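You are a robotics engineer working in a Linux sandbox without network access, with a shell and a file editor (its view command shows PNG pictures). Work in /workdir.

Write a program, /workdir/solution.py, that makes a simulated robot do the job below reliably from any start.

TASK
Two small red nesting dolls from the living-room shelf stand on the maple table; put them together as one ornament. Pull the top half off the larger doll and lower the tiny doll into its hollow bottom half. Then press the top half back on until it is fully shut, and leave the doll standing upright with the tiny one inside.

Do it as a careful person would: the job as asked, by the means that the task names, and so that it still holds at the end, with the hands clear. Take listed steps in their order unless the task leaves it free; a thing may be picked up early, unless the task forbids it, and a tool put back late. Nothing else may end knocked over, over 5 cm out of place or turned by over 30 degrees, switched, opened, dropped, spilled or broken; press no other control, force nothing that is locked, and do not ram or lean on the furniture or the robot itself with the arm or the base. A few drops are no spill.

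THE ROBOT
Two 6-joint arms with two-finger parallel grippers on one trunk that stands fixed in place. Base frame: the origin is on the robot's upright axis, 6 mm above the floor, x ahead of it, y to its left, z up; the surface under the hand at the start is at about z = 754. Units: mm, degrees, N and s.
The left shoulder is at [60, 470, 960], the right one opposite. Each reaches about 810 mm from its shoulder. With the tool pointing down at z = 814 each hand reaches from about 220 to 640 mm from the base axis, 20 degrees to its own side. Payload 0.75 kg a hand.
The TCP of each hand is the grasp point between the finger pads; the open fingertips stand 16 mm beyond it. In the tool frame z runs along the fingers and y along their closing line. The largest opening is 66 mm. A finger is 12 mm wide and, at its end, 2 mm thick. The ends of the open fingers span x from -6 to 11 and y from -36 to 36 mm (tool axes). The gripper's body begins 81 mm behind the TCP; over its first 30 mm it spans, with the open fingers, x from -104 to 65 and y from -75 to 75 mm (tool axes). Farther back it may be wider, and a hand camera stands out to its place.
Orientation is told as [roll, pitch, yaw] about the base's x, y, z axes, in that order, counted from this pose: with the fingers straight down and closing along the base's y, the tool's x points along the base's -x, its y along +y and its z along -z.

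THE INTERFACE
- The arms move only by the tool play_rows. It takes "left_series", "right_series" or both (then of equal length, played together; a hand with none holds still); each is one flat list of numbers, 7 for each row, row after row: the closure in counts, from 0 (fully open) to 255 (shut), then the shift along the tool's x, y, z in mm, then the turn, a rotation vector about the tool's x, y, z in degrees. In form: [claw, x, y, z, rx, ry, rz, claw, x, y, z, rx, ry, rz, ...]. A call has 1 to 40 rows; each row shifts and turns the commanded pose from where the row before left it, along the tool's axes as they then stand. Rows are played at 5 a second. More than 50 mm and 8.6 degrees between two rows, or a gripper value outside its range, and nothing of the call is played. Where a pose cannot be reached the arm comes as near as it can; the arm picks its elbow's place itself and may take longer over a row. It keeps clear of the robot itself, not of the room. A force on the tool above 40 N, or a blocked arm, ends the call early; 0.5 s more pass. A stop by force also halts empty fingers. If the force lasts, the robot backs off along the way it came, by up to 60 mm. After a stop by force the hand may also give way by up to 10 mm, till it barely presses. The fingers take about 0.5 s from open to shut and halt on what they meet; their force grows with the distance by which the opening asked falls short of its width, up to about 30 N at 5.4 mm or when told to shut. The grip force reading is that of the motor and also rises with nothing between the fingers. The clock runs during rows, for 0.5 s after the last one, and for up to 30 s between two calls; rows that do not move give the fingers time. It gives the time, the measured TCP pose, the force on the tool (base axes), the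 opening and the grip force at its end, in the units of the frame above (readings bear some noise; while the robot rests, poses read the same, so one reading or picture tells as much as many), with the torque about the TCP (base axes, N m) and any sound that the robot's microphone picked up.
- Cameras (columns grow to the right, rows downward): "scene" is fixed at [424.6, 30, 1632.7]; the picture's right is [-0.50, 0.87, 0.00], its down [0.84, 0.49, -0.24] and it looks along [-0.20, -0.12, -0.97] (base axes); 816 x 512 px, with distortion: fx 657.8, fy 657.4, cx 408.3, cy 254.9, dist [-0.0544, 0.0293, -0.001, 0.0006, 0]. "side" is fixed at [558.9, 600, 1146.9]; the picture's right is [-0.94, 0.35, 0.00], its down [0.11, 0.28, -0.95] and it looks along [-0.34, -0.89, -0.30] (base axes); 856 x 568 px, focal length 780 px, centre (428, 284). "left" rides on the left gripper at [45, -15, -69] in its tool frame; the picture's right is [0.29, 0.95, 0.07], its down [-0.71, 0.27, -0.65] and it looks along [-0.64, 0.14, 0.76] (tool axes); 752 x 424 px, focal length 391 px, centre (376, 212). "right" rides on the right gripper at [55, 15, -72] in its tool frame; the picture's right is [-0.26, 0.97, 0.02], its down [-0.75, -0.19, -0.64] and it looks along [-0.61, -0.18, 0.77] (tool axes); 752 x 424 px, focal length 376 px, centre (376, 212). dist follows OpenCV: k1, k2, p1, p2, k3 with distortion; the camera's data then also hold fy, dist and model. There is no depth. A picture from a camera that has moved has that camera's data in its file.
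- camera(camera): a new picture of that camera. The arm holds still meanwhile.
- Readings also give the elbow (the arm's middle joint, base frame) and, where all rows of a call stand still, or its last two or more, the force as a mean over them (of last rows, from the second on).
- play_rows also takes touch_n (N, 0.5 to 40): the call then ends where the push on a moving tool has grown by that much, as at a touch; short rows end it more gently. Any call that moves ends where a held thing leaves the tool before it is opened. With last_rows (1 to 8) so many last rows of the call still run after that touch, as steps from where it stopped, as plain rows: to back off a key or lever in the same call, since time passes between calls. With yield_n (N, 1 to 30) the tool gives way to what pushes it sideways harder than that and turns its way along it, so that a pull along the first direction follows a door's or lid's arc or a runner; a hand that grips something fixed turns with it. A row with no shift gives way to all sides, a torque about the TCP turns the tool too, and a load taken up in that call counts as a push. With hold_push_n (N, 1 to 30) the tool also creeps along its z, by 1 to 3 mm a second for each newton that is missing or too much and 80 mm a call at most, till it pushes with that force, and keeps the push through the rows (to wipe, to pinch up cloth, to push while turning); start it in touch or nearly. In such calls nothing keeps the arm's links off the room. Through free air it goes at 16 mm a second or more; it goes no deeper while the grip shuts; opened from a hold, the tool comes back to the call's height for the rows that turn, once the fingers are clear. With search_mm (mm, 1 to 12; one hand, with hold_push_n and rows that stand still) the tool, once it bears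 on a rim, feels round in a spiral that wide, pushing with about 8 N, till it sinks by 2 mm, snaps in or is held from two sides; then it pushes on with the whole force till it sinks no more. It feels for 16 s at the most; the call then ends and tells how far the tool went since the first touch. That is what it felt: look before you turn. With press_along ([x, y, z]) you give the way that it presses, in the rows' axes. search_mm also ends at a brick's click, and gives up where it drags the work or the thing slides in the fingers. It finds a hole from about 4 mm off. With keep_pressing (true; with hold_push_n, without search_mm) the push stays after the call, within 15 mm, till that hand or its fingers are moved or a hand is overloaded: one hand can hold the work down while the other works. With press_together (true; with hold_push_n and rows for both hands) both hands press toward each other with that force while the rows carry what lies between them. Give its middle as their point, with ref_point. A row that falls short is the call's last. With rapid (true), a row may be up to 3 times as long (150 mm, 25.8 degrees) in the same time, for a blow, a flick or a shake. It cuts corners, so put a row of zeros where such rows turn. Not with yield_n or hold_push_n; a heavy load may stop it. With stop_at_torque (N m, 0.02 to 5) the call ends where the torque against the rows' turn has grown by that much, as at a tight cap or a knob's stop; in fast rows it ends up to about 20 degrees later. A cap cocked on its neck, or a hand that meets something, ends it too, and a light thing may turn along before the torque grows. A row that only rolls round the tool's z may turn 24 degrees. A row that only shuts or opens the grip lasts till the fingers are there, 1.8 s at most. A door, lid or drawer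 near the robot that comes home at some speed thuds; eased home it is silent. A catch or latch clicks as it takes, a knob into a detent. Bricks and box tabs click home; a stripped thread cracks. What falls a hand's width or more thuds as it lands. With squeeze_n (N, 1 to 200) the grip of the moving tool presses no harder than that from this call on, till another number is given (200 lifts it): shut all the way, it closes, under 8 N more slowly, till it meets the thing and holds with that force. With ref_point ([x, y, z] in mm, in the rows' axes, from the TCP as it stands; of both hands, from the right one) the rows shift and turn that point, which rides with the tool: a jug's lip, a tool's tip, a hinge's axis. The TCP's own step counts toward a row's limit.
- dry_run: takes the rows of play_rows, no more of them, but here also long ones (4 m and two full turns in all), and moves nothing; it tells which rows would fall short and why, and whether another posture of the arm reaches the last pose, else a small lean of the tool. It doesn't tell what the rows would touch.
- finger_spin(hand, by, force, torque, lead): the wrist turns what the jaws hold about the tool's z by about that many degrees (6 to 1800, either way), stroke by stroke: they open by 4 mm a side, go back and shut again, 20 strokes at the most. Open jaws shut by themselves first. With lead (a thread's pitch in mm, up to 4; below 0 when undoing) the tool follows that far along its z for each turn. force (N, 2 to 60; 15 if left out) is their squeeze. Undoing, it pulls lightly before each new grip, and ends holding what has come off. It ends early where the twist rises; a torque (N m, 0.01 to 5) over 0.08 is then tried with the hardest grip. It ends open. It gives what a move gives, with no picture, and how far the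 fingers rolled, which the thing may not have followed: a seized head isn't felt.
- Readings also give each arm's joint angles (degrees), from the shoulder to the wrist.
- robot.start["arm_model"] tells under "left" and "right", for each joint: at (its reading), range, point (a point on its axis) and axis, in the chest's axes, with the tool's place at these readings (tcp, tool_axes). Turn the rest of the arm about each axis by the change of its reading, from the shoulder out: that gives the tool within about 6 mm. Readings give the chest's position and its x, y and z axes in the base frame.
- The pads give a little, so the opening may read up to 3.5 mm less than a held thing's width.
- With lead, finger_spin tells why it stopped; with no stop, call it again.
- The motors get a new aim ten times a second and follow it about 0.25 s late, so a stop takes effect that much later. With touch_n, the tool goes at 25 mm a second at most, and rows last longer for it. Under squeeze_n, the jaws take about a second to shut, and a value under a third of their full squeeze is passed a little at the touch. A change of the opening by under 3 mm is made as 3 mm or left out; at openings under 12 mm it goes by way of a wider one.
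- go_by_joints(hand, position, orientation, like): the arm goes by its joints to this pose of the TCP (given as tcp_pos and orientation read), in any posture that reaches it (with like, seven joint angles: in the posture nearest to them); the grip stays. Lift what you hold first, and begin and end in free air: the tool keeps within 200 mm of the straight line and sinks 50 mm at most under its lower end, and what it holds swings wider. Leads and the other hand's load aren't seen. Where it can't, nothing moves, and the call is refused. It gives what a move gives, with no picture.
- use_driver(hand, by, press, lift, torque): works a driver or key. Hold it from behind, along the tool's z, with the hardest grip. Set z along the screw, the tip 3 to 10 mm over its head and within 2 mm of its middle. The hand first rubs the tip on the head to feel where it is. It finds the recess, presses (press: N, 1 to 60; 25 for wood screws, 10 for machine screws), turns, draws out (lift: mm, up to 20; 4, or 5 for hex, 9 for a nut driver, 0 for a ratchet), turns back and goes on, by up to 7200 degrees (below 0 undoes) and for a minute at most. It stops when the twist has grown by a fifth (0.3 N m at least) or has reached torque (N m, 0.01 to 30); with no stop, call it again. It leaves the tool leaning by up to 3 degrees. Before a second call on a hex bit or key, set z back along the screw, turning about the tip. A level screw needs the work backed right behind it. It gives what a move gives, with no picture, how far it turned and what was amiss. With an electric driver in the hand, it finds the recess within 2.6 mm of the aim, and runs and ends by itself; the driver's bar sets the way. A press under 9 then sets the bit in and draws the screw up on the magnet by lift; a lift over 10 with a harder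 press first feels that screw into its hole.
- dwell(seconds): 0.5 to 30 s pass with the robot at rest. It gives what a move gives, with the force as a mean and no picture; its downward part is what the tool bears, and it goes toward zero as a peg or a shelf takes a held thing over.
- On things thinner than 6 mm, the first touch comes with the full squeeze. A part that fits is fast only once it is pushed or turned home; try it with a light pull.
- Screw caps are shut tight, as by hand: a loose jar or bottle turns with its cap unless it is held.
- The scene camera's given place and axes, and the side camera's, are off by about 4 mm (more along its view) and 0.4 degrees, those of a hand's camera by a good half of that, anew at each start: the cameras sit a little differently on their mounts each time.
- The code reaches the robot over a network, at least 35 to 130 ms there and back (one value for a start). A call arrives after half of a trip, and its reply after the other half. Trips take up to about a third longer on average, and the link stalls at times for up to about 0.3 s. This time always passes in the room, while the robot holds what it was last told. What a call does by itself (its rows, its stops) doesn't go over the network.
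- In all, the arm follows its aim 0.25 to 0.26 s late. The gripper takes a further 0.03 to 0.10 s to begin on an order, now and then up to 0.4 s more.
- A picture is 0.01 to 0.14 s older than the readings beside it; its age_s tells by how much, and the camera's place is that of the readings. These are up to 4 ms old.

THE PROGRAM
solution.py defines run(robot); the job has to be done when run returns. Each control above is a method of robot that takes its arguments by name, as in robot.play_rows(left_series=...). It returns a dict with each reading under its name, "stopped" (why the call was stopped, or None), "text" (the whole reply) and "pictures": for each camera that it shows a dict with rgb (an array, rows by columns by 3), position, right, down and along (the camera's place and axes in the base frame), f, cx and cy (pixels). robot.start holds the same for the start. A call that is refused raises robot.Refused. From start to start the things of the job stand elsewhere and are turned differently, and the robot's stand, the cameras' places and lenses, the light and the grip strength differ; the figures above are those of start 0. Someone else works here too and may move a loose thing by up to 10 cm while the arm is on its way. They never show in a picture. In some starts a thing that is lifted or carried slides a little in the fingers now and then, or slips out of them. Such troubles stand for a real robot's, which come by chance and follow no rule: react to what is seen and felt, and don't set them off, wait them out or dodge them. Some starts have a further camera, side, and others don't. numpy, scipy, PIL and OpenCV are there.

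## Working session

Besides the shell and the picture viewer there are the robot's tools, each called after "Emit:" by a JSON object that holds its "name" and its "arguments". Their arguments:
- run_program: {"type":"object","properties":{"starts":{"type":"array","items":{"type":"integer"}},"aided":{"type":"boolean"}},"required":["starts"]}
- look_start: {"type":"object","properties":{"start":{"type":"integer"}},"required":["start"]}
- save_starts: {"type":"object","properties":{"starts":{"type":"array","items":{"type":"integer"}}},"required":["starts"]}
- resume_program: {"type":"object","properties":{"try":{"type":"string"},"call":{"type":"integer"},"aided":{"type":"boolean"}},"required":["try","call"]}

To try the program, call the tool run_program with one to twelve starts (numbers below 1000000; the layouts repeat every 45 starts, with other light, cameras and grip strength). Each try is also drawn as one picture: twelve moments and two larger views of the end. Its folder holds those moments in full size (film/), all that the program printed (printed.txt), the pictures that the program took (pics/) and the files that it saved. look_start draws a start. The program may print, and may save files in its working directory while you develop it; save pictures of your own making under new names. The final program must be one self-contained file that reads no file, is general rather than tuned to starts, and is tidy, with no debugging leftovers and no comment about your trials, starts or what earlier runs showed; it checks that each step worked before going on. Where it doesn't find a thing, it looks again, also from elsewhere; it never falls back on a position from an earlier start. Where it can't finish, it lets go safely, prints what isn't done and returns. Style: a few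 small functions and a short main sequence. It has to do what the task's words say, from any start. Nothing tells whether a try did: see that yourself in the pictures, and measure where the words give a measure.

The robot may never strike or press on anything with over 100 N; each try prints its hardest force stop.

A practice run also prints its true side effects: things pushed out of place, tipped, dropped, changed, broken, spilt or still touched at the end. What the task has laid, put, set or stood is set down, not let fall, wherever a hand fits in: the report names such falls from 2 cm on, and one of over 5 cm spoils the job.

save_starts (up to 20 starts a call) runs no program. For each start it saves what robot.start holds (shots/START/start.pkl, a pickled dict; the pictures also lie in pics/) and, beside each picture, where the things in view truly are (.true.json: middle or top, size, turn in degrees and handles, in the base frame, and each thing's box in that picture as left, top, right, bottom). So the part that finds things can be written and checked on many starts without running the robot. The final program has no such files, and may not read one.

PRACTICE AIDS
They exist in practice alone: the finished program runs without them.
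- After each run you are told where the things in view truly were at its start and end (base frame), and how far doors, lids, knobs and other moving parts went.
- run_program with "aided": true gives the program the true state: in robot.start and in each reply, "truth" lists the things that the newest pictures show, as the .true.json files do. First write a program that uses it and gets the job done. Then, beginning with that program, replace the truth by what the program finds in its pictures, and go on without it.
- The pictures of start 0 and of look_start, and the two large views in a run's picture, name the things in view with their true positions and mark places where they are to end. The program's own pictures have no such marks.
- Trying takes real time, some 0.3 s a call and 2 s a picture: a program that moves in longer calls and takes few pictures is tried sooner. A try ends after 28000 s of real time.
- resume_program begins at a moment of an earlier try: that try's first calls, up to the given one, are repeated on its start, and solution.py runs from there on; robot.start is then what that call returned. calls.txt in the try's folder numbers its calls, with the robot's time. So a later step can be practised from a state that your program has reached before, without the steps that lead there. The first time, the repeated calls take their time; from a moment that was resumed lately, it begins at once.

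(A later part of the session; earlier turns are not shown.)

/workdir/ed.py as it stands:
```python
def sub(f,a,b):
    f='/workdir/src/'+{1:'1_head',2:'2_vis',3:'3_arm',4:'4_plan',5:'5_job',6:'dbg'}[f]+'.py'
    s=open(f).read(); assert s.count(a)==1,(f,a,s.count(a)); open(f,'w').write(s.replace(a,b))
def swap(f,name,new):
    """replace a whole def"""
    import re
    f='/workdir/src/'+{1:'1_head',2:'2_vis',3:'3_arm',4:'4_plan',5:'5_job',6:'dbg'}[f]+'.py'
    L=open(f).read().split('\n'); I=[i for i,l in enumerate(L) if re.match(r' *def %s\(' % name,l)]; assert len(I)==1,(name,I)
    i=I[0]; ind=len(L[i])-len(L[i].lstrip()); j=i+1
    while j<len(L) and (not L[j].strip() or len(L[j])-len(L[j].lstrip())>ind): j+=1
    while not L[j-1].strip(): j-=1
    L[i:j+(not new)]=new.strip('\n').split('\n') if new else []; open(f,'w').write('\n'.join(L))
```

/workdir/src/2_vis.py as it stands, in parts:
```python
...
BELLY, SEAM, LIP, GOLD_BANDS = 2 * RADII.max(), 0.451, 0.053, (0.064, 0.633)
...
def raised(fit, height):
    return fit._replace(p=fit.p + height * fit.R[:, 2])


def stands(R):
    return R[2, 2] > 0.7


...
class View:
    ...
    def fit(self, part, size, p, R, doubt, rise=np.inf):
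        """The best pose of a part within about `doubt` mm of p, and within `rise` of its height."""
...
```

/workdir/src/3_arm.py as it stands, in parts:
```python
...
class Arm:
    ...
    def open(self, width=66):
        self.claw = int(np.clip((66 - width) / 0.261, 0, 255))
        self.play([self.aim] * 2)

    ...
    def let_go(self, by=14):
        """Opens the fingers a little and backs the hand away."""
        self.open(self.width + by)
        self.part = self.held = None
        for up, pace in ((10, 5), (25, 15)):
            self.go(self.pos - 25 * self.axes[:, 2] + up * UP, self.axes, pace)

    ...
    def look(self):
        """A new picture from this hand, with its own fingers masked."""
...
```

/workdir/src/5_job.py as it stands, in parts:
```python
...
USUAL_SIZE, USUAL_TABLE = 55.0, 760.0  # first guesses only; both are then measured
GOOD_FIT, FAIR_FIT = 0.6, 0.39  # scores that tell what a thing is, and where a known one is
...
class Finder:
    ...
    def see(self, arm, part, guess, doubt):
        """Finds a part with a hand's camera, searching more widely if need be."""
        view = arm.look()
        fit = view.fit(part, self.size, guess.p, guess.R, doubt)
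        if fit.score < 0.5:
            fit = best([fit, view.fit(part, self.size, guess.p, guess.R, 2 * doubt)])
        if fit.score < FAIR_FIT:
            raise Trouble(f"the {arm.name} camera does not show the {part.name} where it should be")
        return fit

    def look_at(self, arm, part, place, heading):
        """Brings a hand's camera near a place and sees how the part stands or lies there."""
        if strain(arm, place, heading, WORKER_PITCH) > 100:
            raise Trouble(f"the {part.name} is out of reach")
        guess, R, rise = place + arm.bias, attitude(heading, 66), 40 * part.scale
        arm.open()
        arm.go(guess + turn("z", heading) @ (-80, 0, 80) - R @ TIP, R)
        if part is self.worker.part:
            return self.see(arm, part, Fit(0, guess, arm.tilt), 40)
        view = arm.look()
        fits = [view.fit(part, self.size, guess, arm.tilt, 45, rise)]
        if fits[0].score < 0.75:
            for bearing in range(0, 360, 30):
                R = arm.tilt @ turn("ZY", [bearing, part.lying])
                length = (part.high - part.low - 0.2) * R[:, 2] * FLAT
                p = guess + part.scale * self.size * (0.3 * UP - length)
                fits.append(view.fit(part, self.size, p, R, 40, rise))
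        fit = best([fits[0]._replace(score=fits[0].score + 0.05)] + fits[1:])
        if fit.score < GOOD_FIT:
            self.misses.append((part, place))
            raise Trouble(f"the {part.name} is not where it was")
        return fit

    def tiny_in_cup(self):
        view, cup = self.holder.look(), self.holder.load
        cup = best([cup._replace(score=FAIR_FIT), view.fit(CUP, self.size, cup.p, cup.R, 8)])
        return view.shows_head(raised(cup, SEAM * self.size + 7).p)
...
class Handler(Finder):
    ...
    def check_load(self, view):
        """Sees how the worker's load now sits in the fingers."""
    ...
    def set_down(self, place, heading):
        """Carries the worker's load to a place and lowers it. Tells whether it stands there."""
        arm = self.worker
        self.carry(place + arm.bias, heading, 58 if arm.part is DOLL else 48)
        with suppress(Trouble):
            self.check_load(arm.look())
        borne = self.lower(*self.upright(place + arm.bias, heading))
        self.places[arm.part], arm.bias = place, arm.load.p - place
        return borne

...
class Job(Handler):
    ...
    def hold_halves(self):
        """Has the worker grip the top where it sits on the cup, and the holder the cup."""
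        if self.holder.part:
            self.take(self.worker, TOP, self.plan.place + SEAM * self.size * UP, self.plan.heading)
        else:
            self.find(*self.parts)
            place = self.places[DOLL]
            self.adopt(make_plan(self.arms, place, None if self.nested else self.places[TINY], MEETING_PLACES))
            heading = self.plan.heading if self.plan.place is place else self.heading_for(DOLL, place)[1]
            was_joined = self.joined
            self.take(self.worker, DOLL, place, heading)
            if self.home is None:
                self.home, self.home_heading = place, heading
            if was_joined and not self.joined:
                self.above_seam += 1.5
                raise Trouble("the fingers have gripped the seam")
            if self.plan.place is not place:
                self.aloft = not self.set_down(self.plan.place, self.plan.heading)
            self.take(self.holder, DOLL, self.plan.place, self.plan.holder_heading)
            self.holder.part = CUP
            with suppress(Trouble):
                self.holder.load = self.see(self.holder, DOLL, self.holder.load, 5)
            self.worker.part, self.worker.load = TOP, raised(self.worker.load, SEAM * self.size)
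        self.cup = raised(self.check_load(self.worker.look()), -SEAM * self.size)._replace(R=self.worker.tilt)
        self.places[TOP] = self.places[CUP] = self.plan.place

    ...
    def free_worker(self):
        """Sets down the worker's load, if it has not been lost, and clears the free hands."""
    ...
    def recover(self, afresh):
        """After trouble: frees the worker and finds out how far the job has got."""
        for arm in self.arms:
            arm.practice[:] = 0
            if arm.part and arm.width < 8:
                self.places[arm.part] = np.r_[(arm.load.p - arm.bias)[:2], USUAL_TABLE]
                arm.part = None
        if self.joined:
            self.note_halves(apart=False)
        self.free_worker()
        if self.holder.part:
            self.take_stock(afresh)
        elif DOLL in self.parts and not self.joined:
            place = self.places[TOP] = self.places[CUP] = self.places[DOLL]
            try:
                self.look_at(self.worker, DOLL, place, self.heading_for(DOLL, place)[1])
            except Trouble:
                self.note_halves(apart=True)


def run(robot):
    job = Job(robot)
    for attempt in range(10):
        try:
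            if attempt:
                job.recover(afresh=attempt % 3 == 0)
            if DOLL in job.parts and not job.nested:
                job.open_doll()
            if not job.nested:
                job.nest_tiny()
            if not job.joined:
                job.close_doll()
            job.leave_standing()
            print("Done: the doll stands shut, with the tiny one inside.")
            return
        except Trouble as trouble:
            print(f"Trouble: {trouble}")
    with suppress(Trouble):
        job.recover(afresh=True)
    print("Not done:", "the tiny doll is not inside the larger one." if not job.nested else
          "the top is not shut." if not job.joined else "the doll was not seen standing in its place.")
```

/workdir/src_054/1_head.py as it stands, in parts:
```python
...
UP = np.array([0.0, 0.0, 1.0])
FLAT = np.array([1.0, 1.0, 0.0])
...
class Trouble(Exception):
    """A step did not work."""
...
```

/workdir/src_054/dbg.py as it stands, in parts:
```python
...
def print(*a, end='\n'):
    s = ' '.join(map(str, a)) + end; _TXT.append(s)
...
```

```bash
cd /workdir && cat src/1_head.py src/2_vis.py; cat mk.sh; cat src/dbg.py
```

```text
"""Nests the tiny doll in the larger one.

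One hand, the holder, keeps the larger doll's bottom half (the cup) still. The other, the worker,
pulls the top off, stands it aside, lowers the tiny doll into the cup and presses the top back on.
The arms' readings are too coarse for this, so each step is guided and checked by fitting the
dolls' shape to pictures. Units: mm, degrees and N.
"""
from collections import namedtuple
from contextlib import suppress
from itertools import product

import cv2
import numpy as np
from numpy.linalg import norm
from scipy.interpolate import PchipInterpolator
from scipy.ndimage import binary_fill_holes, map_coordinates
from scipy.optimize import linear_sum_assignment
from scipy.spatial.transform import Rotation

UP = np.array([0.0, 0.0, 1.0])
FLAT = np.array([1.0, 1.0, 0.0])
LEVEL = np.eye(3)


class Trouble(Exception):
    """A step did not work."""


def unit(v):
    return v / norm(v, axis=-1, keepdims=True)


def cheapest(options):
    return min(options, key=lambda option: option[0])


def turn(axes, degrees):
    return Rotation.from_euler(axes, degrees, degrees=True).as_matrix()


def azimuth(R):
    """Where the z axis points to, seen from above."""
    return np.degrees(np.arctan2(R[1, 2], R[0, 2]))


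def rotvec(R):
    return Rotation.from_matrix(R).as_rotvec(degrees=True)


def matrix(vector):
    return Rotation.from_rotvec(vector, degrees=True).as_matrix()


# ---------------------------------------------------------------- seeing

# The dolls' profile, in parts of their height.
HEIGHTS = np.r_[np.linspace(0, 0.95, 20), 0.98, 0.995, 1]
RADII = np.array([.21, .2264, .2415, .2562, .2698, .2796, .2848, .287, .2862, .2826, .2768, .269,
                  .257, .2418, .229, .2199, .2121, .2008, .1797, .1356, .0863, .043, 0])
ARC = np.r_[0, np.cumsum(np.hypot(np.diff(HEIGHTS), np.diff(RADII)))]
PROFILE = PchipInterpolator(ARC, np.c_[RADII, HEIGHTS])
BELLY, SEAM, LIP, GOLD_BANDS = 2 * RADII.max(), 0.451, 0.053, (0.064, 0.633)
MOUTH_RADIUS, MOUTH_HEIGHT = 0.222, 0.51
CIRCLE = np.array([[np.cos(a), np.sin(a), 0] for a in np.arange(0, 2 * np.pi, 0.09)])

# A part's size against the larger doll, its stretch of the profile, and its tilt when it lies.
Part = namedtuple("Part", "name scale low high lying")
DOLL, TINY = Part("larger doll", 1, 0, 1, 92), Part("tiny doll", 0.654, 0, 1, 98)
TOP, CUP = Part("top half", 1, SEAM, 1, 106), Part("bottom half", 1, 0, SEAM, 80)

# How well a part matches a picture (0 to 1), the middle of its base and its axes.
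Fit = namedtuple("Fit", "score p R")

# Corners of a fully open finger as the hand's camera sees it (tool axes).
FINGER = np.array([[-13.6, 36.8, -20.3], [-0.55, 33.2, 16], [9.05, 33.2, 16], [9.05, 35.8, 16],
                   [16.5, 51.4, -20.3]])


def flanks(eye, part):
    """Points and normals where the line of sight grazes a part of unit size."""
    ends = np.interp([part.low + 0.02, part.high - 0.002], HEIGHTS, ARC)
    arc = np.linspace(*ends, int(60 * (part.high - part.low)))
    (r, z), (dr, dz) = PROFILE(arc).T, unit(PROFILE(arc, 1)).T
    graze = (r * dz - (z - eye[2]) * dr) / (dz * norm(eye[:2]))
    r, z, dr, dz, graze = np.tile(np.array([r, z, dr, dz, graze])[:, abs(graze) < 1], 2)
    a = np.arctan2(eye[1], eye[0]) + np.arccos(graze) * np.repeat([1, -1], len(r) // 2)
    return np.c_[r * np.cos(a), r * np.sin(a), z], np.c_[dz * np.cos(a), dz * np.sin(a), -dr]


def ring(eye, z, side, radius=None):
    """Points and normals of a ring round a part: its near side (1), its far side (-1) or all (0).

    The normals of a side point toward the part's base, and those of a whole ring outward."""
    arc = np.interp(z, HEIGHTS, ARC)
    points, (dr, dz) = (radius or PROFILE(arc)[0]) * CIRCLE + z * UP, unit(PROFILE(arc, 1))
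    shown = side * ((dz * CIRCLE - dr * UP) * unit(eye - points)).sum(1) >= 0.1 * abs(side)
    return points[shown], (side or 1) * unit(np.cross(points - eye, np.cross(UP, CIRCLE)))[shown]


def outline(eye, part, size, p, R):
    """Points of a part's visible edges and bands, their normals, and which lie on a band."""
    size = size * part.scale
    eye = R.T @ (eye - p) / size + part.low * UP
    beneath = eye[2] < (0.15 if part == TOP else 0)
    edges = [flanks(eye, part), ring(eye, part.low, -1 if beneath else 1)]
    if part == TOP and beneath:
        edges.append(ring(eye, SEAM, 1))
    if part == CUP:
        points, normals = ring(eye, SEAM, 1)
        edges.append((points, -normals))
        if eye[2] > 1:
            edges.append(ring(eye, MOUTH_HEIGHT, 0, MOUTH_RADIUS))
    bands = [ring(eye, z, 1) for z in GOLD_BANDS if part.low < z < part.high]
    points, normals = map(np.vstack, zip(*edges, *bands))
    on_band = np.arange(len(points)) >= sum(len(edge) for edge, _ in edges)
    return (points - part.low * UP) * size @ R.T + p, normals @ R.T, on_band


def raised(fit, height):
    return fit._replace(p=fit.p + height * fit.R[:, 2])


def stands(R):
    return R[2, 2] > 0.7


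def best(fits):
    return max(fits, key=lambda fit: fit.score)


def robust_solve(J, miss, window, stiffness, prior=0):
    """Least squares for J x = miss that discounts outliers and leans toward a prior."""
    x = np.zeros(J.shape[1])
    for spread in window / np.array([2, 3, 4]):
        weighted = J.T * (miss <= window) / (1 + ((miss - J @ x) / spread) ** 2)
        x = np.linalg.solve(weighted @ J + np.diag(stiffness), weighted @ miss + stiffness * prior)
    return x


class View:
    """A picture with its camera. A doll is darker or redder than whatever lies behind it."""

    def __init__(self, picture, shift=0):
        self.eye = np.array(picture["position"]) + shift
        self.axes = np.array([picture[k] for k in ("right", "down", "along")])
        self.f = picture["f"]
        self.lens = (np.array([[self.f, 0, picture["cx"] - 0.5],
                               [0, picture.get("fy", self.f), picture["cy"] - 0.5], [0, 0, 1]]),
                     np.float64(picture.get("dist", [0] * 5)))
        r, g, _ = cv2.split(cv2.GaussianBlur(np.float32(picture["rgb"]), (0, 0), 0.8))
        self.light, self.red = np.maximum(1.3 * g - 0.3 * r, -5), r - g
        self.redness = np.log((r + 15) / (g + 15))
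        self.tone = cv2.GaussianBlur(np.log(g + 15) - 1.5 * self.redness, (0, 0), 2)
        self.free = np.ones(r.shape, np.uint8)

    def project(self, points):
        local = (np.atleast_2d(points) - self.eye) @ self.axes.T
        return cv2.projectPoints(local, np.zeros(3), np.zeros(3), *self.lens)[0][:, 0]

    def at_height(self, pixel, z):
        ray = np.r_[cv2.undistortPoints(np.float64([[pixel]]), *self.lens)[0, 0], 1] @ self.axes
        return self.eye + ray * (z - self.eye[2]) / min(ray[2], -0.01)

    def hide(self, corners):
        polygon = [cv2.convexHull(self.project(corners).round().astype(np.int32))]
        cv2.fillPoly(self.free, polygon, 0)
        cv2.polylines(self.free, polygon, True, 0, 11)

    def slide(self, points, normals, band, window):
        """The shift across the view, within so many pixels, that best lays an outline on edges."""
        at = self.project(points)
        n = unit(self.project(points + 0.1 * normals) - at)
        at, n = np.r_[at - 2 * n * band[:, None], (at + 2 * n)[band]], np.r_[n, -n[band]]
        pad = 2 * window + 2
        slope = np.array(np.gradient(self.tone)[::-1])
        slope *= self.free / (np.hypot(*slope) + 0.04)
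        slope = np.pad(slope, [(0, 0), (pad, pad), (pad, pad)])
        near = ((at > -window) & (at < np.array(self.free.shape[::-1]) + window)).all(1)
        votes = np.zeros((2 * window + 1,) * 2, np.float32)
        for (x, y), (a, b) in zip(at[near].round().astype(int) + pad, n[near].tolist()):
            patch = slope[:, y - window:y + window + 1, x - window:x + window + 1]
            votes += a * patch[0] + b * patch[1]
        pixels = np.array(cv2.minMaxLoc(votes)[3]) - window
        return pixels @ self.axes[:2] * ((points.mean(0) - self.eye) @ self.axes[2]) / self.f

    def edges(self, points, normals, band, window):
        """For each point: pixels to its edge, pixels per mm of shift, and whether it is in view."""
        at = self.project(points)
        n = unit(self.project(points + 0.1 * normals) - at)
        steps = np.arange(-window - 3, window + 3.01, 0.25)
        probes = np.moveaxis(at[:, None] + steps[:, None] * n[:, None], 2, 0)[::-1]
        light, red = (map_coordinates(m, probes, order=1, mode="nearest")
                      for m in (self.light, self.red))
        free = map_coordinates(self.free, probes, order=0)[:, 12:-12] > 0
        ridge = light[:, 12:-12] - np.maximum(light[:, 24:], light[:, :-24])
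        darker, redder = light[:, 16:-8] - light[:, 8:-16], red[:, 8:-16] - red[:, 16:-8]
        step = np.max([darker, -darker / 2, redder], axis=0)
        strength = np.where(band[:, None], 1.5 * ridge, step) * free
        peaks = strength * (strength >= np.maximum(cv2.dilate(strength, np.ones((1, 9))), 5))
        merit = peaks / (peaks + 10) * (2 - (steps[12:-12] / window) ** 2)
        seen = free[:, free.shape[1] // 2]
        miss = np.where(seen & peaks.any(1), steps[12:-12][merit.argmax(1)], 1e3)
        J = np.stack([10 * ((self.project(points + 0.1 * d) - at) * n).sum(1) for d in LEVEL], 1)
        return miss, J, seen

    def refine(self, part, size, p, R, windows=(9, 6, 4, 3, 2, 3)):
        """Settles a part's pose on the nearby edges."""
        expected, stiffness = R, np.repeat([0.01, 0.9, 0.9 if stands(R) else 0.02], [3, 2, 1])
        for window in windows:
            points, normals, band = outline(self.eye, part, size, p, R)
            if len(points) < 10 or (p - self.eye) @ self.axes[2] < 30:
                return Fit(0, p, R)
            miss, J, seen = self.edges(points, normals, band, window)
            J = np.c_[J, np.radians(np.cross(points - p, J))]
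            x = robust_solve(J, miss, window, stiffness, np.r_[0, 0, 0, rotvec(expected @ R.T)])
            p, R = p + x[:3], matrix(x[3:]) @ R
        return Fit((abs(miss) < 1.1).sum() / max(seen.sum(), min(0.6 * len(seen), 75)), p, R)

    def fit(self, part, size, p, R, doubt, rise=np.inf):
        """The best pose of a part within about `doubt` mm of p, and within `rise` of its height."""
        half = R[:, 2] * size * part.scale * (part.high - part.low) / 2
        sight, fits = p + half - self.eye, [Fit(0, p, R), self.refine(part, size, p, R)]
        depths = int(doubt / norm(sight) / 0.06) + 1
        for k in range(-depths, depths + 1):
            guess = p + sight * (1.06 ** k - 1)
            for window in (int(doubt * self.f / norm(sight)), 8):
                guess = guess + self.slide(*outline(self.eye, part, size, guess, R), window)
            fits.append(self.refine(part, size, guess, R))
        return best(fit for fit in fits if norm(fit.p - p) < 1.5 * doubt + 5 and abs(fit.p - p)[2] < rise)

    def redness_at(self, points):
        return map_coordinates(self.redness, self.project(points).T[::-1], order=1)

    def shows_head(self, place):
        """Whether a place is clearly redder than what is round it."""
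        inner, outer = (self.redness_at(place + r * CIRCLE @ self.axes).mean() for r in (3, 14))
        print("   head %.2f" % (inner - outer))  # DEBUG
        return inner > outer + 0.09

    def clutter(self, place):
        """A cost that grows as the table round a place is less evenly coloured."""
        around = [place + (x, y, 0) for x, y in product(range(-25, 26, 5), repeat=2)]
        return min((self.redness_at(around).std() / 0.08) ** 2, 3)

    def books(self, z):
        """Discs (x, y, radius) that cover the large red things at about that height."""
        red = np.uint8(self.redness > np.median(self.redness[self.light > self.light.mean()]) + 0.3)
        for operation in (cv2.MORPH_CLOSE, cv2.MORPH_OPEN):
            red = cv2.morphologyEx(red, operation, np.ones((31, 31), np.uint8))
        places = [self.at_height(12 * pixel[::-1], z) for pixel in np.argwhere(red[::12, ::12])]
        return np.reshape([(x, y, 12) for x, y, _ in places], (-1, 3))

    def heads(self, z):
        """Place and diameter of each small, dark red spot at about that height, roundest first."""
        blurred = cv2.GaussianBlur(self.redness, (0, 0), 3.5)
        excess = cv2.morphologyEx(blurred, cv2.MORPH_TOPHAT, np.ones((61, 61), np.uint8))
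        peaks = (blurred == cv2.dilate(blurred, np.ones((15, 15), np.uint8))) & (excess > 0.1)
        grid, found = np.mgrid[-30:31, -30:31], []
        r = np.hypot(*grid)
        for peak in np.argwhere(peaks & (self.free > 0)):
            scale = self.f / ((self.at_height(peak[::-1], z) - self.eye) @ self.axes[2])
            pixels = peak[:, None, None] + scale * grid
            redness, light = (cv2.medianBlur(map_coordinates(m, pixels, order=1, mode="nearest"), 5)
                              for m in (self.redness, self.light))
            core, ring = r < 5, abs(r - 27) < 3
            redness -= np.median(redness[ring])
            contrast, mottle = np.median(redness[core]), np.percentile(abs(redness[ring]), 60)
            shade = np.median(light[core]) / max(np.median(light[ring]), 1)
            if scale > 0.3 and 0.11 < contrast < 0.62 and mottle < 0.1 and shade < 0.78:
                labels = cv2.connectedComponents(np.uint8(redness > contrast / 2), connectivity=4)[1]
                spot = binary_fill_holes(labels == np.bincount(labels[core])[1:].argmax() + 1)
                diameter = 2 * np.sqrt(spot.sum() / np.pi)
                spread = np.sqrt(8 * grid[:, spot].var(axis=1).sum()) / diameter
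                place = self.at_height(pixels[::-1, spot].mean(1), z)
                if 11 < diameter < 33 and spread < 1.4 and all(norm(place - s[1]) > 12 for s in found):
                    found.append((spread + 0.1 * shade, place, diameter))
        return [spot[1:] for spot in sorted(found, key=lambda spot: spot[0])]


#!/bin/bash
# mk.sh: development build; mk.sh final: the tidy file alone
cd /workdir
if [ "$1" = final ]; then cat src/[1-5]_*.py | grep -v '# DEBUG' > solution.py; else cat src/[1-5]_*.py $1 src/dbg.py > solution.py; fi
python3 -m py_compile solution.py && wc -l solution.py


# ======== development logging only
import pickle as _pk, traceback as _tb
np.set_printoptions(precision=1, suppress=True, linewidth=200, floatmode='fixed')
_LOG = []; _print = print; _TXT = []
def print(*a, end='\n'):
    s = ' '.join(map(str, a)) + end; _TXT.append(s)
def _truth(t):
    return ' '.join('%s%s/%d' % (x['name'][:3], [int(c) for c in x['centre']], x.get('tilt', -1)) for x in t or [] if 'doll' in x['name'])
def _wrap(cls, name, fn):
    old = getattr(cls, name); setattr(cls, name, lambda s, *a, **k: fn(old, s, *a, **k))
def _play(old, s, poses, **k):
    try: old(s, poses, **k)
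    finally:
        r = s.reading
        print('      .', s.name[0], r['time_s'], s.pos, 'lead', s.ik(*s.aim, s.joints) - s.joints, 'w', s.width, 'F', np.array(r[s.name + '_force']).round().astype(int))
def _call(old, s, c, **k):
    r = old(s, c, **k)
    if r.get('heard'): print('  HEARD', r['heard'], r['time_s'])
    return r
_wrap(Link, 'call', _call)
def _view(old, s, picture, shift=0):
    old(s, picture, shift); s.log = dict(pic=picture, shift=shift, hide=[], fits=[], n=len(_LOG), truth=_TR[0]); _LOG.append(s.log)
    print('      . pic', s.log['n'], _truth(_TR[0]))
def _hide(old, s, c): s.log['hide'].append(c); old(s, c)
def _fit(old, s, part, size, p, R, doubt, *a):
    f = old(s, part, size, p, R, doubt, *a); s.log['fits'].append((tuple(part), size, p, R, doubt, tuple(f)))
    print('      . fit', part.name, '%.2f' % f.score, f.p, 'moved', f.p - p, 'tilt', rotvec(f.R)[:2], 'H %.1f' % size); return f
def _stage(name):
    def fn(old, s, *a, **k):
        print(' >', name, *[x.name if hasattr(x, 'name') else np.round(x, 1) for x in a if not isinstance(x, (Fit, list))]); r = old(s, *a, **k)
        if name == 'take': print('   took H %.1f w %.1f' % (s.size, a[0].width), 'bias', a[0].bias)
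        return r
    return fn
_TR = [None]; DBG = []
_mp = make_plan
def make_plan(*a):
    p = _mp(*a); print(' plan %.1f' % p.cost, p.worker.name, p.place, p.heading, p.holder_heading); return p
_wrap(Arm, 'play', _play); _wrap(View, '__init__', _view); _wrap(View, 'hide', _hide); _wrap(View, 'fit', _fit)
for _n in 'take pull set_down hover carry finish press seat find right recover bring stand_up'.split():
    if hasattr(Job, _n): _wrap(Job, _n, _stage(_n))
class _Robot:
    def __init__(s, r): s._r = r
    def __getattr__(s, k): return getattr(s._r, k)
    def camera(s, **k):
        r = s._r.camera(**k); _TR[0] = r.get('truth'); return r
_run = run
def run(robot):
    try: _run(_Robot(robot))
    except Exception: print(_tb.format_exc())
    T = ''.join(_TXT); open('log.txt', 'w').write(T); _pk.dump(_LOG, open('log.pkl', 'wb'))
    _print('\n'.join(l for l in T.split('\n') if l and (l[0] != ' ' or l.startswith('  HEARD') or l.startswith('  File'))).replace('  HEARD ', '').replace('; the commanded pose is now the measured one', '').replace('\n', '; ')[-420:])
```

```bash
cd /workdir && sed -n 290,330p src/5_job.py; cat L; ls runs 2>/dev/null | tail -3; ls -d */ 
```

```text
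        self.cup = None  # the bottom half as the worker sees it
        self.nested = False

    def note_halves(self, apart):
        self.parts = ({TOP, CUP} if apart else {DOLL}) | (set() if self.nested else {TINY})

    def heading_for(self, part, place, liked=None):
        holder_hand = footprint(self.plan.place, self.plan.holder_heading, WHOLE_HAND)
        return easiest_heading(self.worker, place, self.others(part),
                               holder_hand if self.holder.part else NOTHING, liked)

    def adopt(self, plan):
        self.plan, self.worker, self.holder = plan, plan.worker, plan.holder

    def put_aside(self):
        """Stands the worker's load on a free spot that is out of both hands' ways."""
        part, plan, view = self.worker.part, self.plan, self.scene()
        self.survey(view)
        ways = [footprint(plan.place, plan.heading, HAND_AT_SEAM)]
        for other in self.parts - {part, CUP}:
            heading = self.heading_for(other, self.places[other], plan.heading)[1]
            ways += [footprint(self.places[other], heading, HAND_AT_TABLE), disc(self.places[other], 30)]
        options = []
        for angle, radius in product(range(0, 360, 30), (0, 60, 90)):
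            spot = self.home + turn("z", angle) @ (radius, 0, 0)
            cost, heading = self.heading_for(part, spot, plan.heading)
            cost += crowding(disc(spot, 17), np.vstack(ways)) + view.clutter(spot) + radius / 100
            options.append((cost, heading, spot))
        _, heading, spot = cheapest(options)
        self.set_down(spot, heading)
        return heading

    def hold_halves(self):
        """Has the worker grip the top where it sits on the cup, and the holder the cup."""
        if self.holder.part:
            self.take(self.worker, TOP, self.plan.place + SEAM * self.size * UP, self.plan.heading)
        else:
            self.find(*self.parts)
            place = self.places[DOLL]
            self.adopt(make_plan(self.arms, place, None if self.nested else self.places[TINY], MEETING_PLACES))
            heading = self.plan.heading if self.plan.place is place else self.heading_for(DOLL, place)[1]
#!/bin/bash
# L run.start [from-pattern] : short log
r=${1%.*}; s=${1#*.}; f=/workdir/runs/$(printf %03d $r)_start$s/log.txt
if [ -n "$2" ]; then sed -n "/$2/,\$p" $f; else cat $f; fi | if [ -n "$3" ]; then head -$3 | sed 's/lead \[[^]]*\]//'; else grep -v '^      \.'; fi | sed 's/  */ /g; s/\[ /[/g; s/, /,/g' | cut -c1-190
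058_start94
058_start96
058_start97
__pycache__/
pics/
runs/
shots/
src/
src_040/
src_054/
start0/
```

```bash
cd /workdir && ./L 58.90 'take left tiny' 70
```

```text
 > take left tiny doll [331.0 -116.8 760.0] -40
 . l 87.8 [394.2 82.5 851.9] w 65.5 F [11 -10 -8]
 . l 96.0 [275.6 -62.6 852.6] w 65.5 F [-6 21 2]
 . pic 24 sec[479,-2,770]/3 sma[337,-116,774]/0 top[397,42,771]/0
 . fit tiny doll 0.75 [347.1 -105.6 742.4] moved [11.9 8.7 -14.2] tilt [0.1 1.7] H 59.6
 . l 97.8 [275.2 -62.7 852.2] w 39.5 F [-4 20 1]
 . l 100.2 [323.9 -83.1 809.8] w 39.5 F [-2 6 5]
 . pic 25 sec[479,-2,770]/3 sma[391,-134,774]/0 top[397,42,771]/0
 . fit tiny doll 0.21 [365.4 -102.7 751.2] moved [18.3 2.9 8.8] tilt [0.9 0.3] H 59.6
 . fit tiny doll 0.81 [401.6 -122.7 744.9] moved [54.6 -17.1 2.5] tilt [0.4 1.5] H 59.6
 . l 104.0 [393.3 -122.4 785.0] w 39.1 F [-12 20 9]
 . l 105.0 [393.1 -123.1 785.4] w 39.1 F [1 -14 -7]
 . l 106.0 [393.2 -123.3 785.5] w 39.0 F [5 -24 -7]
 . l 107.0 [393.2 -123.3 785.6] w 39.0 F [5 -26 -7]
 . l 108.0 [394.1 -123.4 785.8] w 38.6 F [2 -16 -6]
 . l 109.0 [394.4 -122.5 786.1] w 38.4 F [6 -27 -9]
 . l 110.0 [394.1 -122.9 786.3] w 38.8 F [-12 15 6]
 . l 111.0 [393.7 -123.1 786.3] w 38.8 F [0 -17 1]
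 . l 112.0 [394.1 -123.1 786.6] w 38.6 F [-8 4 6]
 . l 113.0 [394.2 -123.1 786.6] w 38.4 F [-10 6 7]
 . pic 26 sec[481,-3,770]/3 sma[391,-134,774]/0 top[397,42,771]/0
 . fit tiny doll 0.87 [400.5 -125.0 748.2] moved [-1.1 -2.3 3.2] tilt [-0.0 1.5] H 59.6
 . l 114.4 [394.0 -125.3 785.5] w 38.6 F [0 -19 -1]
 . l 115.4 [395.5 -124.7 785.8] w 38.4 F [-15 20 9]
 . l 116.4 [394.6 -125.6 785.0] w 38.6 F [1 -24 0]
 . l 117.6 [395.6 -124.8 785.6] w 38.2 F [-13 17 10]
 . l 118.6 [395.2 -125.7 785.1] w 38.6 F [0 -22 0]
 . l 119.6 [395.2 -124.7 784.0] w 37.8 F [-8 2 2]
 . l 120.6 [396.0 -124.5 785.0] w 38.2 F [-14 16 3]
 . l 121.6 [396.0 -124.4 785.0] w 38.4 F [-4 -13 0]
 . l 122.6 [396.0 -124.4 785.0] w 38.4 F [-3 -13 0]
 . l 123.6 [395.9 -124.4 784.9] w 38.4 F [-4 -9 0]
 . pic 27 sec[483,-5,770]/3 sma[391,-134,774]/0 top[397,42,771]/0
 . fit tiny doll 0.87 [400.0 -125.1 748.4] moved [-0.5 -0.1 0.3] tilt [-0.3 1.1] H 59.6
 . l 124.9 [395.9 -124.4 784.8] w 38.4 F [-3 -10 0]
 . l 125.9 [395.9 -124.4 784.8] w 38.4 F [-4 -11 0]
 . l 126.9 [395.9 -124.4 784.8] w 38.4 F [-4 -11 -1]
 . l 127.9 [395.8 -124.3 784.6] w 38.4 F [-6 -7 0]
 . l 128.9 [395.7 -124.3 784.6] w 38.4 F [-4 -9 -1]
 . l 129.9 [396.0 -124.0 784.6] w 37.8 F [-4 -11 -2]
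 . l 130.9 [396.2 -124.0 784.7] w 37.8 F [-4 -12 -1]
 . l 131.9 [395.8 -123.1 783.5] w 37.8 F [-3 -13 -2]
 . l 132.9 [396.0 -123.6 785.9] w 38.2 F [0 -20 -6]
 . l 133.9 [395.4 -123.4 784.5] w 38.0 F [-5 -8 0]
 . pic 28 sec[483,-5,770]/3 sma[391,-134,774]/0 top[397,42,771]/0
 . fit tiny doll 0.86 [400.2 -125.3 748.4] moved [0.2 -0.2 -0.1] tilt [-0.2 1.2] H 59.6
 . l 135.2 [395.1 -123.8 784.0] w 38.2 F [-6 -8 0]
 . l 136.2 [395.4 -123.8 784.2] w 38.2 F [-6 -8 0]
 . l 137.2 [396.7 -123.6 785.8] w 37.4 F [-16 14 8]
 . l 138.2 [396.0 -123.8 785.5] w 38.0 F [-2 -20 0]
 . l 139.2 [396.0 -123.8 785.5] w 38.0 F [-2 -20 -1]
 . l 140.2 [395.9 -123.8 785.3] w 38.0 F [-4 -15 1]
 . l 141.3 [395.9 -123.8 785.3] w 38.0 F [-4 -15 1]
 . l 142.2 [395.8 -123.8 785.2] w 38.0 F [-6 -12 0]
 . l 143.3 [395.8 -123.8 785.2] w 38.0 F [-6 -13 1]
 . l 144.3 [395.8 -123.8 785.2] w 37.8 F [-9 -7 3]
 . pic 29 sec[484,-5,770]/3 sma[391,-134,774]/0 top[397,42,771]/0
 . fit tiny doll 0.86 [400.1 -125.2 748.3] moved [-0.1 0.1 -0.1] tilt [-0.3 1.3] H 59.6
 . l 146.6 [402.7 -119.8 784.2] w 19.4 F [0 -20 0]
 light tiny doll -2.2
 . l 147.6 [402.7 -119.6 784.2] w 18.8 F [-7 0 2]
 took H 59.6 w 18.8 bias [69.1 -8.4 -11.7]
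 > bring 18
 . pic 30 sec[485,-6,770]/2 sma[395,-130,774]/0 top[397,42,771]/0
 . fit bottom half 0.74 [489.3 -12.8 752.8] moved [0.1 -0.6 -0.2] tilt [1.2 2.0] H 59.6
 lean [-2.3 -2.0 0.0] 0.74 sec[485,-6,770]/2 sma[395,-130,774]/0 top[397,42,771]/0
 > carry [493.9 45.0 753.2] -75 46.9
 . l 150.2 [402.1 -108.0 794.2] w 18.8 F [-3 7 0]
Trouble: stopped in row 8 (left hand): the force on the tool passed its limit at 40 N (the readings are from after the stop) (hand on the other arm); the commanded pose is now the measured o
 > recover
```

```bash
cd /workdir && cat > t_mv.py <<'E'
import glob,re,numpy as np
first=[];second=[];later=[]
for f in sorted(glob.glob('runs/0[45][0-9]_start*/log.txt')):
    L=open(f).read().split('\n'); k=None
    pics=[]
    for l in L:
        if l.startswith(' > take'): k=-1; name=l; cur=None
        elif l.startswith(' >') or l.startswith('   took') or l.startswith('Trouble'): k=None
        elif k is not None and '. pic' in l:
            k+=1; pics.append([k,name,None])
        elif k is not None and '. fit' in l:
            m=re.search(r'(\d\.\d\d) \[.*moved \[([^]]*)\] tilt \[([^]]*)\]',l); s=float(m[1]); mv=np.array(m[2].split(),float); t=np.array(m[3].split(),float)
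            if np.hypot(*t)<30 and (pics[-1][2] is None or s>pics[-1][2][0]): pics[-1][2]=(s,np.hypot(*mv[:2]))
    for k,name,r in pics:
        if r and r[0]>(0.55 if k==0 else 0.39): (first if k==0 else second if k==1 else later).append((round(r[1],1),r[0],f[5:-8],name[8:26]))
for a in first,second,later:
    a.sort(reverse=True); print(len(a),np.percentile([x[0] for x in a],[50,90,97])); print(*a[:14],sep='\n')
E
python3 t_mv.py; ./L 58.92 | sed -n 1,60p | grep -n -B3 -A8 Trouble
```

```text
286 [ 7.7  17.25 22.85]
(np.float64(54.5), 0.61, '051_start21', 'right tiny doll [ ')
(np.float64(47.1), 0.68, '040_start8', 'right top half [43')
(np.float64(43.3), 0.57, '040_start8', 'right top half [43')
(np.float64(31.3), 0.91, '054_start37', 'right top half [44')
(np.float64(28.5), 0.75, '051_start78', 'right larger doll ')
(np.float64(26.7), 0.71, '051_start78', 'left larger doll [')
(np.float64(24.5), 0.85, '058_start96', 'right top half [49')
(np.float64(24.2), 0.79, '040_start8', 'right top half [43')
(np.float64(23.4), 0.79, '040_start8', 'right top half [43')
(np.float64(22.4), 0.77, '046_start16', 'right larger doll ')
(np.float64(21.9), 0.77, '053_start30', 'right larger doll ')
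(np.float64(21.4), 0.75, '054_start43', 'right larger doll ')
(np.float64(20.4), 0.89, '058_start92', 'right top half [40')
(np.float64(20.0), 0.82, '040_start21', 'right larger doll ')
290 [ 3.45   8.51  10.366]
(np.float64(57.2), 0.81, '058_start90', 'left tiny doll [ 3')
(np.float64(30.8), 0.51, '051_start21', 'right tiny doll [ ')
(np.float64(19.6), 0.72, '046_start13', 'right larger doll ')
(np.float64(15.7), 0.67, '057_start92', 'left larger doll [')
(np.float64(13.6), 0.71, '058_start92', 'left larger doll [')
(np.float64(12.7), 0.8, '057_start95', 'left larger doll [')
(np.float64(12.2), 0.77, '051_start21', 'left larger doll [')
(np.float64(11.3), 0.79, '053_start30', 'left larger doll [')
(np.float64(10.5), 0.78, '040_start21', 'left larger doll [')
(np.float64(10.3), 0.68, '047_start22', 'left larger doll [')
(np.float64(10.2), 0.84, '054_start43', 'right larger doll ')
(np.float64(10.0), 0.87, '053_start35', 'right larger doll ')
(np.float64(10.0), 0.74, '058_start96', 'left larger doll [')
(np.float64(10.0), 0.6, '057_start92', 'right larger doll ')
848 [0.9   5.2   7.318]
(np.float64(19.2), 0.57, '051_start21', 'right tiny doll [ ')
(np.float64(11.9), 0.71, '040_start8', 'right top half [43')
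(np.float64(11.0), 0.73, '040_start8', 'right top half [43')
(np.float64(10.5), 0.66, '040_start8', 'right top half [43')
(np.float64(10.0), 0.86, '054_start37', 'right tiny doll [4')
(np.float64(9.7), 0.55, '046_start13', 'right larger doll ')
(np.float64(9.5), 0.65, '040_start8', 'right top half [43')
(np.float64(9.1), 0.88, '054_start40', 'right tiny doll [3')
(np.float64(9.1), 0.7, '040_start8', 'right top half [43')
(np.float64(8.7), 0.78, '054_start43', 'right larger doll ')
(np.float64(8.6), 0.9, '046_start25', 'right top half [41')
(np.float64(8.5), 0.85, '054_start37', 'right top half [44')
(np.float64(8.2), 0.69, '040_start8', 'right top half [43')
(np.float64(7.8), 0.83, '047_start26', 'right larger doll ')
28- > hover 8 1.5
29- H [-5.2 -3.9 18.2] [-3 -1] 0.78 0.66 W [-5.0 -0.6 17.5] [-1 1] 0.79 0.92 = [-3.9 -0.2 17.2] sec[407,69,773]/1 sma[402,69,820]/0 top[410,-19,774]/0
30- H [-0.5 -2.0 9.4] [-2 -1] 0.77 0.66 W [0.2 0.3 9.1] [0 0] 0.84 0.84 = [0.2 0.3 9.2] sec[407,69,773]/1 sma[406,69,812]/1 top[410,-19,774]/0
31:Trouble: stopped in row 6 (right hand): the held thing left the tool; the commanded pose is now the measured one
32- > recover
33- head 0.27
34- > find top half
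35- survey [400 -17 26] top [400 -17]
36- > take right top half [400.1 -17.4 760.0] 10
37- light top half -0.8
38- took H 57.7 w 30.9 bias [2.2 -4.1 -6.8]
39- > bring 24
```

```bash
cd /workdir && cat > e.py <<'E'
from ed import *
sub(5,'''        if fit.score < FAIR_FIT:
            raise Trouble(f"the {arm.name} camera does not''','''        if fit.score < FAIR_FIT or norm((fit.p - guess.p) * FLAT) > doubt + 15:
            raise Trouble(f"the {arm.name} camera does not''')
sub(5,'''            raise Trouble(f"the {part.name} is not where it was")
        return fit
''','''            raise Trouble(f"the {part.name} is not where it was")
        if stands(fit.R) and norm((fit.p - guess) * FLAT) > 40:
            self.places[part], arm.bias = np.r_[fit.p[:2], USUAL_TABLE], arm.bias * UP
            raise Trouble(f"the {part.name} has been moved")
        return fit
''')
sub(5,'''        self.cup = raised(self.check_load(self.worker.look()), -SEAM * self.size)._replace(R=self.worker.tilt)
''','''        with suppress(Trouble):
            self.check_load(self.worker.look())
        self.cup = raised(self.worker.load, -SEAM * self.size)._replace(R=self.worker.tilt)
''')
sub(5,'''        self.free_worker()
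        if self.holder.part:
''','''        try:
            self.free_worker()
        except Trouble:
            if self.holder.part and not self.aloft:  # it may be in the worker's way
                self.holder.let_go()
            raise
        if self.holder.part:
''')
sub(5,'''        except Trouble as trouble:
            print(f"Trouble: {trouble}")
    with suppress(Trouble):
        job.recover(afresh=True)
''','''        except Exception as trouble:
            print(f"Trouble: {trouble}")
            if not isinstance(trouble, Trouble): print("BUG", _tb.format_exc())  # DEBUG
    for _ in range(3):
        with suppress(Exception):
            job.recover(afresh=True)
            break
''')
E
python3 e.py && ./mk.sh
```

```text
1332 solution.py
```

Emit:
{"name": "run_program", "arguments": {"starts": [90,98,99,100,101,102], "aided": true}}

```text
start 90: the program ran to its end; ended at 236 s after 178 calls; force stops 0; side effects: none; picture: runs/059_start90/film.png
truly, at the start (base frame, mm): second smallest nesting doll middle [480.0, -5.0, 769.0], turned 69.0 degrees; smallest nesting doll middle [337.0, -116.0, 774.0], turned 68.0 degrees; top of the second smallest nesting doll middle [480.0, -5.0, 797.0], turned 69.0 degrees; poetry book middle [628.0, -302.0, 787.0], turned 65.0 degrees; travel book middle [628.0, -303.0, 766.0], turned 77.0 degrees; tumbler middle [672.0, 242.0, 800.0], turned 128.0 degrees
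truly, at the end (base frame, mm): second smallest nesting doll middle [482.0, -5.0, 769.0], turned 64.0 degrees; smallest nesting doll middle [482.0, -7.0, 778.0], turned 38.0 degrees; top of the second smallest nesting doll middle [482.0, -5.0, 797.0], turned 67.0 degrees; poetry book middle [628.0, -302.0, 787.0], turned 65.0 degrees; travel book middle [628.0, -303.0, 766.0], turned 77.0 degrees; tumbler middle [672.0, 242.0, 800.0], turned 128.0 degrees
pop 72.5; snap 200.3; Done: the doll stands shut, with the tiny one inside.

start 98: the program ran to its end; ended at 251 s after 209 calls; force stops 0; side effects: none; picture: runs/059_start98/film.png
truly, at the start (base frame, mm): second smallest nesting doll middle [439.0, -27.0, 768.0], turned 79.0 degrees; smallest nesting doll middle [306.0, -121.0, 773.0], turned 137.0 degrees; top of the second smallest nesting doll middle [439.0, -27.0, 796.0], turned 79.0 degrees; poetry book middle [563.0, -354.0, 787.0], turned 102.0 degrees; travel book middle [563.0, -354.0, 766.0], turned 115.0 degrees
truly, at the end (base frame, mm): second smallest nesting doll middle [438.0, -29.0, 768.0], turned 78.0 degrees; smallest nesting doll middle [436.0, -28.0, 777.0], turned 131.0 degrees; poetry book middle [563.0, -354.0, 787.0], turned 102.0 degrees; top of the second smallest nesting doll middle [438.0, -29.0, 796.0], turned 79.0 degrees; travel book middle [563.0, -354.0, 766.0], turned 115.0 degrees; tumbler middle [633.0, 266.0, 800.0], turned 124.0 degrees; mug middle [605.0, 411.0, 801.0], turned 175.0 degrees; mug middle [574.0, 530.0, 801.0], turned 169.0 degrees
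pop 80.9; snap 218.9; Done: the doll stands shut, with the tiny one inside.

start 99: the program ran to its end; ended at 245 s after 205 calls; force stops 0; side effects: none; picture: runs/059_start99/film.png
truly, at the start (base frame, mm): second smallest nesting doll middle [484.0, -27.0, 779.0], turned 75.0 degrees; smallest nesting doll middle [373.0, -219.0, 784.0], turned -160.0 degrees; poetry book middle [627.0, -392.0, 798.0], turned 104.0 degrees; top of the second smallest nesting doll middle [484.0, -27.0, 806.0], turned 75.0 degrees; travel book middle [628.0, -392.0, 777.0], turned 117.0 degrees
truly, at the end (base frame, mm): second smallest nesting doll middle [486.0, -30.0, 779.0], turned 76.0 degrees; smallest nesting doll middle [487.0, -30.0, 788.0], turned -155.0 degrees; top of the second smallest nesting doll middle [486.0, -30.0, 806.0], turned 75.0 degrees; poetry book middle [627.0, -392.0, 798.0], turned 104.0 degrees; travel book middle [628.0, -392.0, 777.0], turned 117.0 degrees
pop 75.0; snap 213.7; Done: the doll stands shut, with the tiny one inside.

start 100: the program ran to its end; ended at 188 s after 150 calls; force stops 0; side effects: none; picture: runs/059_start100/film.png
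truly, at the start (base frame, mm): second smallest nesting doll middle [417.0, 65.0, 765.0], turned 69.0 degrees; smallest nesting doll middle [364.0, -16.0, 769.0], turned -11.0 degrees; top of the second smallest nesting doll middle [417.0, 65.0, 791.0], turned 69.0 degrees; tumbler middle [613.0, 322.0, 797.0], turned 104.0 degrees; tea timer middle [706.0, 260.0, 813.0], turned 33.0 degrees; poetry book middle [576.0, -297.0, 784.0], turned 32.0 degrees; travel book middle [576.0, -297.0, 763.0], turned 45.0 degrees; teaspoon middle [692.0, 372.0, 758.0], turned 126.0 degrees; mug middle [688.0, 489.0, 798.0], turned 180.0 degrees
truly, at the end (base frame, mm): second smallest nesting doll middle [416.0, 67.0, 765.0], turned 70.0 degrees; smallest nesting doll middle [416.0, 66.0, 773.0], turned -9.0 degrees; top of the second smallest nesting doll middle [416.0, 67.0, 791.0], turned 68.0 degrees; poetry book middle [576.0, -297.0, 784.0], turned 32.0 degrees; travel book middle [576.0, -297.0, 763.0], turned 45.0 degrees; tumbler middle [613.0, 322.0, 797.0], turned 104.0 degrees; napkin middle [558.0, -544.0, 753.0], its own corners [[660.0, -645.0, 751.0], [660.0, -638.0, 753.0], [652.0, -640.0, 754.0], [649.0, -643.0, 755.0]], 26% lying open; tea timer middle [706.0, 260.0, 813.0], turned 33.0 degrees
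pop 58.0; snap 156.9; Done: the doll stands shut, with the tiny one inside.

start 101: the program ran to its end; ended at 228 s after 177 calls; force stops 0; side effects: none; picture: runs/059_start101/film.png
truly, at the start (base frame, mm): second smallest nesting doll middle [469.0, 17.0, 780.0], turned 90.0 degrees; smallest nesting doll middle [609.0, -87.0, 784.0], turned -138.0 degrees; top of the second smallest nesting doll middle [469.0, 17.0, 807.0], turned 90.0 degrees; tumbler middle [566.0, 366.0, 812.0], turned 61.0 degrees; tea timer middle [676.0, 254.0, 828.0], turned 42.0 degrees; poetry book middle [614.0, -295.0, 799.0], turned 66.0 degrees; travel book middle [614.0, -295.0, 778.0], turned 79.0 degrees
truly, at the end (base frame, mm): second smallest nesting doll middle [471.0, 15.0, 780.0], turned 91.0 degrees; smallest nesting doll middle [469.0, 15.0, 788.0], turned -80.0 degrees; tumbler middle [566.0, 366.0, 812.0], turned 61.0 degrees; top of the second smallest nesting doll middle [471.0, 15.0, 807.0], turned 92.0 degrees; poetry book middle [614.0, -295.0, 799.0], turned 66.0 degrees; travel book middle [614.0, -295.0, 778.0], turned 79.0 degrees; tea timer middle [676.0, 254.0, 828.0], turned 42.0 degrees
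pop 70.0; snap 193.0; Done: the doll stands shut, with the tiny one inside.

start 102: the program ran to its end; ended at 284 s after 220 calls; force stops 0; side effects: none; picture: runs/059_start102/film.png
truly, at the start (base frame, mm): second smallest nesting doll middle [489.0, 116.0, 773.0], turned 109.0 degrees; smallest nesting doll middle [394.0, 46.0, 777.0], turned 174.0 degrees; top of the second smallest nesting doll middle [489.0, 116.0, 800.0], turned 109.0 degrees; tea timer middle [677.0, 296.0, 821.0], turned 142.0 degrees; poetry book middle [681.0, -175.0, 791.0], turned 127.0 degrees; travel book middle [681.0, -175.0, 770.0], turned 140.0 degrees; tumbler middle [614.0, 457.0, 804.0], turned 101.0 degrees
truly, at the end (base frame, mm): second smallest nesting doll middle [483.0, 116.0, 773.0], turned 109.0 degrees; smallest nesting doll middle [484.0, 115.0, 781.0], turned -141.0 degrees; top of the second smallest nesting doll middle [483.0, 116.0, 800.0], turned 104.0 degrees; tumbler middle [614.0, 457.0, 804.0], turned 101.0 degrees; tea timer middle [677.0, 296.0, 821.0], turned 142.0 degrees; poetry book middle [681.0, -175.0, 791.0], turned 127.0 degrees
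pop 77.8; Trouble: the tiny doll is not where it was; snap 252.6; Done: the doll stands shut, with the tiny one inside.
```

Emit:
{"name": "run_program", "arguments": {"starts": [111,123,21,78], "aided": true}}

```text
start 111: the program ran to its end; ended at 339 s after 282 calls; force stops 0; side effects: none; picture: runs/060_start111/film.png
truly, at the start (base frame, mm): second smallest nesting doll middle [524.0, -723.0, 777.0], turned 52.0 degrees; smallest nesting doll middle [461.0, -798.0, 781.0], turned 155.0 degrees
truly, at the end (base frame, mm): second smallest nesting doll middle [529.0, -727.0, 777.0], turned 50.0 degrees; smallest nesting doll middle [530.0, -729.0, 785.0], turned 99.0 degrees
pop 84.7; snap 287.6; Done: the doll stands shut, with the tiny one inside.

start 123: the program ran to its end; ended at 1064 s after 620 calls; force stops 0; side effects: nesting doll tipped; nesting doll on the floor; nesting doll on the floor; nesting doll was pushed out of place; nesting doll was dropped, not set down; picture: runs/060_start123/film.png
truly, at the start (base frame, mm): second smallest nesting doll middle [573.0, -672.0, 778.0], turned 48.0 degrees; smallest nesting doll middle [570.0, -616.0, 782.0], turned 149.0 degrees; top of the second smallest nesting doll middle [573.0, -672.0, 806.0], turned 48.0 degrees
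truly, at the end (base frame, mm): 
 is not where it was; Trouble: the bottom half is not where it was; Trouble: the bottom half is not where it was; Trouble: the bottom half is not where it was; Trouble: the bottom half is not where it was; Trouble: the bottom half is not where it was; Trouble: the bottom half is not where it was; Trouble: the bottom half is not where it was; Trouble: the bottom half is not where it was; Not done: the top is not shut.

start 21: the program ran to its end; ended at 1053 s after 767 calls; force stops 0; side effects: nesting doll on the floor; nesting doll/cap on the floor; nesting doll on the floor; nesting doll was pushed out of place; nesting doll was dropped, not set down; picture: runs/060_start21/film.png
truly, at the start (base frame, mm): second smallest nesting doll middle [524.0, -723.0, 777.0], turned 52.0 degrees; smallest nesting doll middle [461.0, -798.0, 781.0], turned 155.0 degrees; top of the second smallest nesting doll middle [524.0, -723.0, 805.0], turned 52.0 degrees
truly, at the end (base frame, mm): second smallest nesting doll middle [440.0, -54.0, 17.0], turned 123.0 degrees; smallest nesting doll middle [420.0, -22.0, 11.0], turned 173.0 degrees
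om half; Trouble: the right hand cannot get to [452.0 -46.0 811.0]; Trouble: the top half has slid in the right hand; Trouble: the right hand cannot get to [ 522.0 -729.0  788.0]; Trouble: stopped in row 5 (right hand): the held thing left the tool; thud 951.7; Trouble: the top half is not where it was; thud 1003.5; Trouble: the left camera does not show the top half where it should be; Not done: the top is not shut.

start 78: the program ran to its end; ended at 431 s after 341 calls; force stops 0; side effects: nesting doll/cap on the floor; nesting doll was pushed out of place; nesting doll is still touched; picture: runs/060_start78/film.png
truly, at the start (base frame, mm): second smallest nesting doll middle [573.0, -672.0, 778.0], turned 48.0 degrees; smallest nesting doll middle [570.0, -616.0, 782.0], turned 149.0 degrees; top of the second smallest nesting doll middle [573.0, -672.0, 806.0], turned 48.0 degrees
truly, at the end (base frame, mm): second smallest nesting doll middle [475.0, -93.0, 779.0], turned 106.0 degrees; smallest nesting doll middle [477.0, -95.0, 787.0], turned 143.0 degrees
the held thing left the tool; Trouble: the top half is nowhere to be seen; Trouble: the top half is nowhere to be seen; Trouble: the top half is nowhere to be seen; Trouble: the top half is nowhere to be seen; Trouble: the top half is nowhere to be seen; Trouble: the top half is nowhere to be seen; Trouble: the top half is nowhere to be seen; Trouble: the top half is nowhere to be seen; Not done: the top is not shut.
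```

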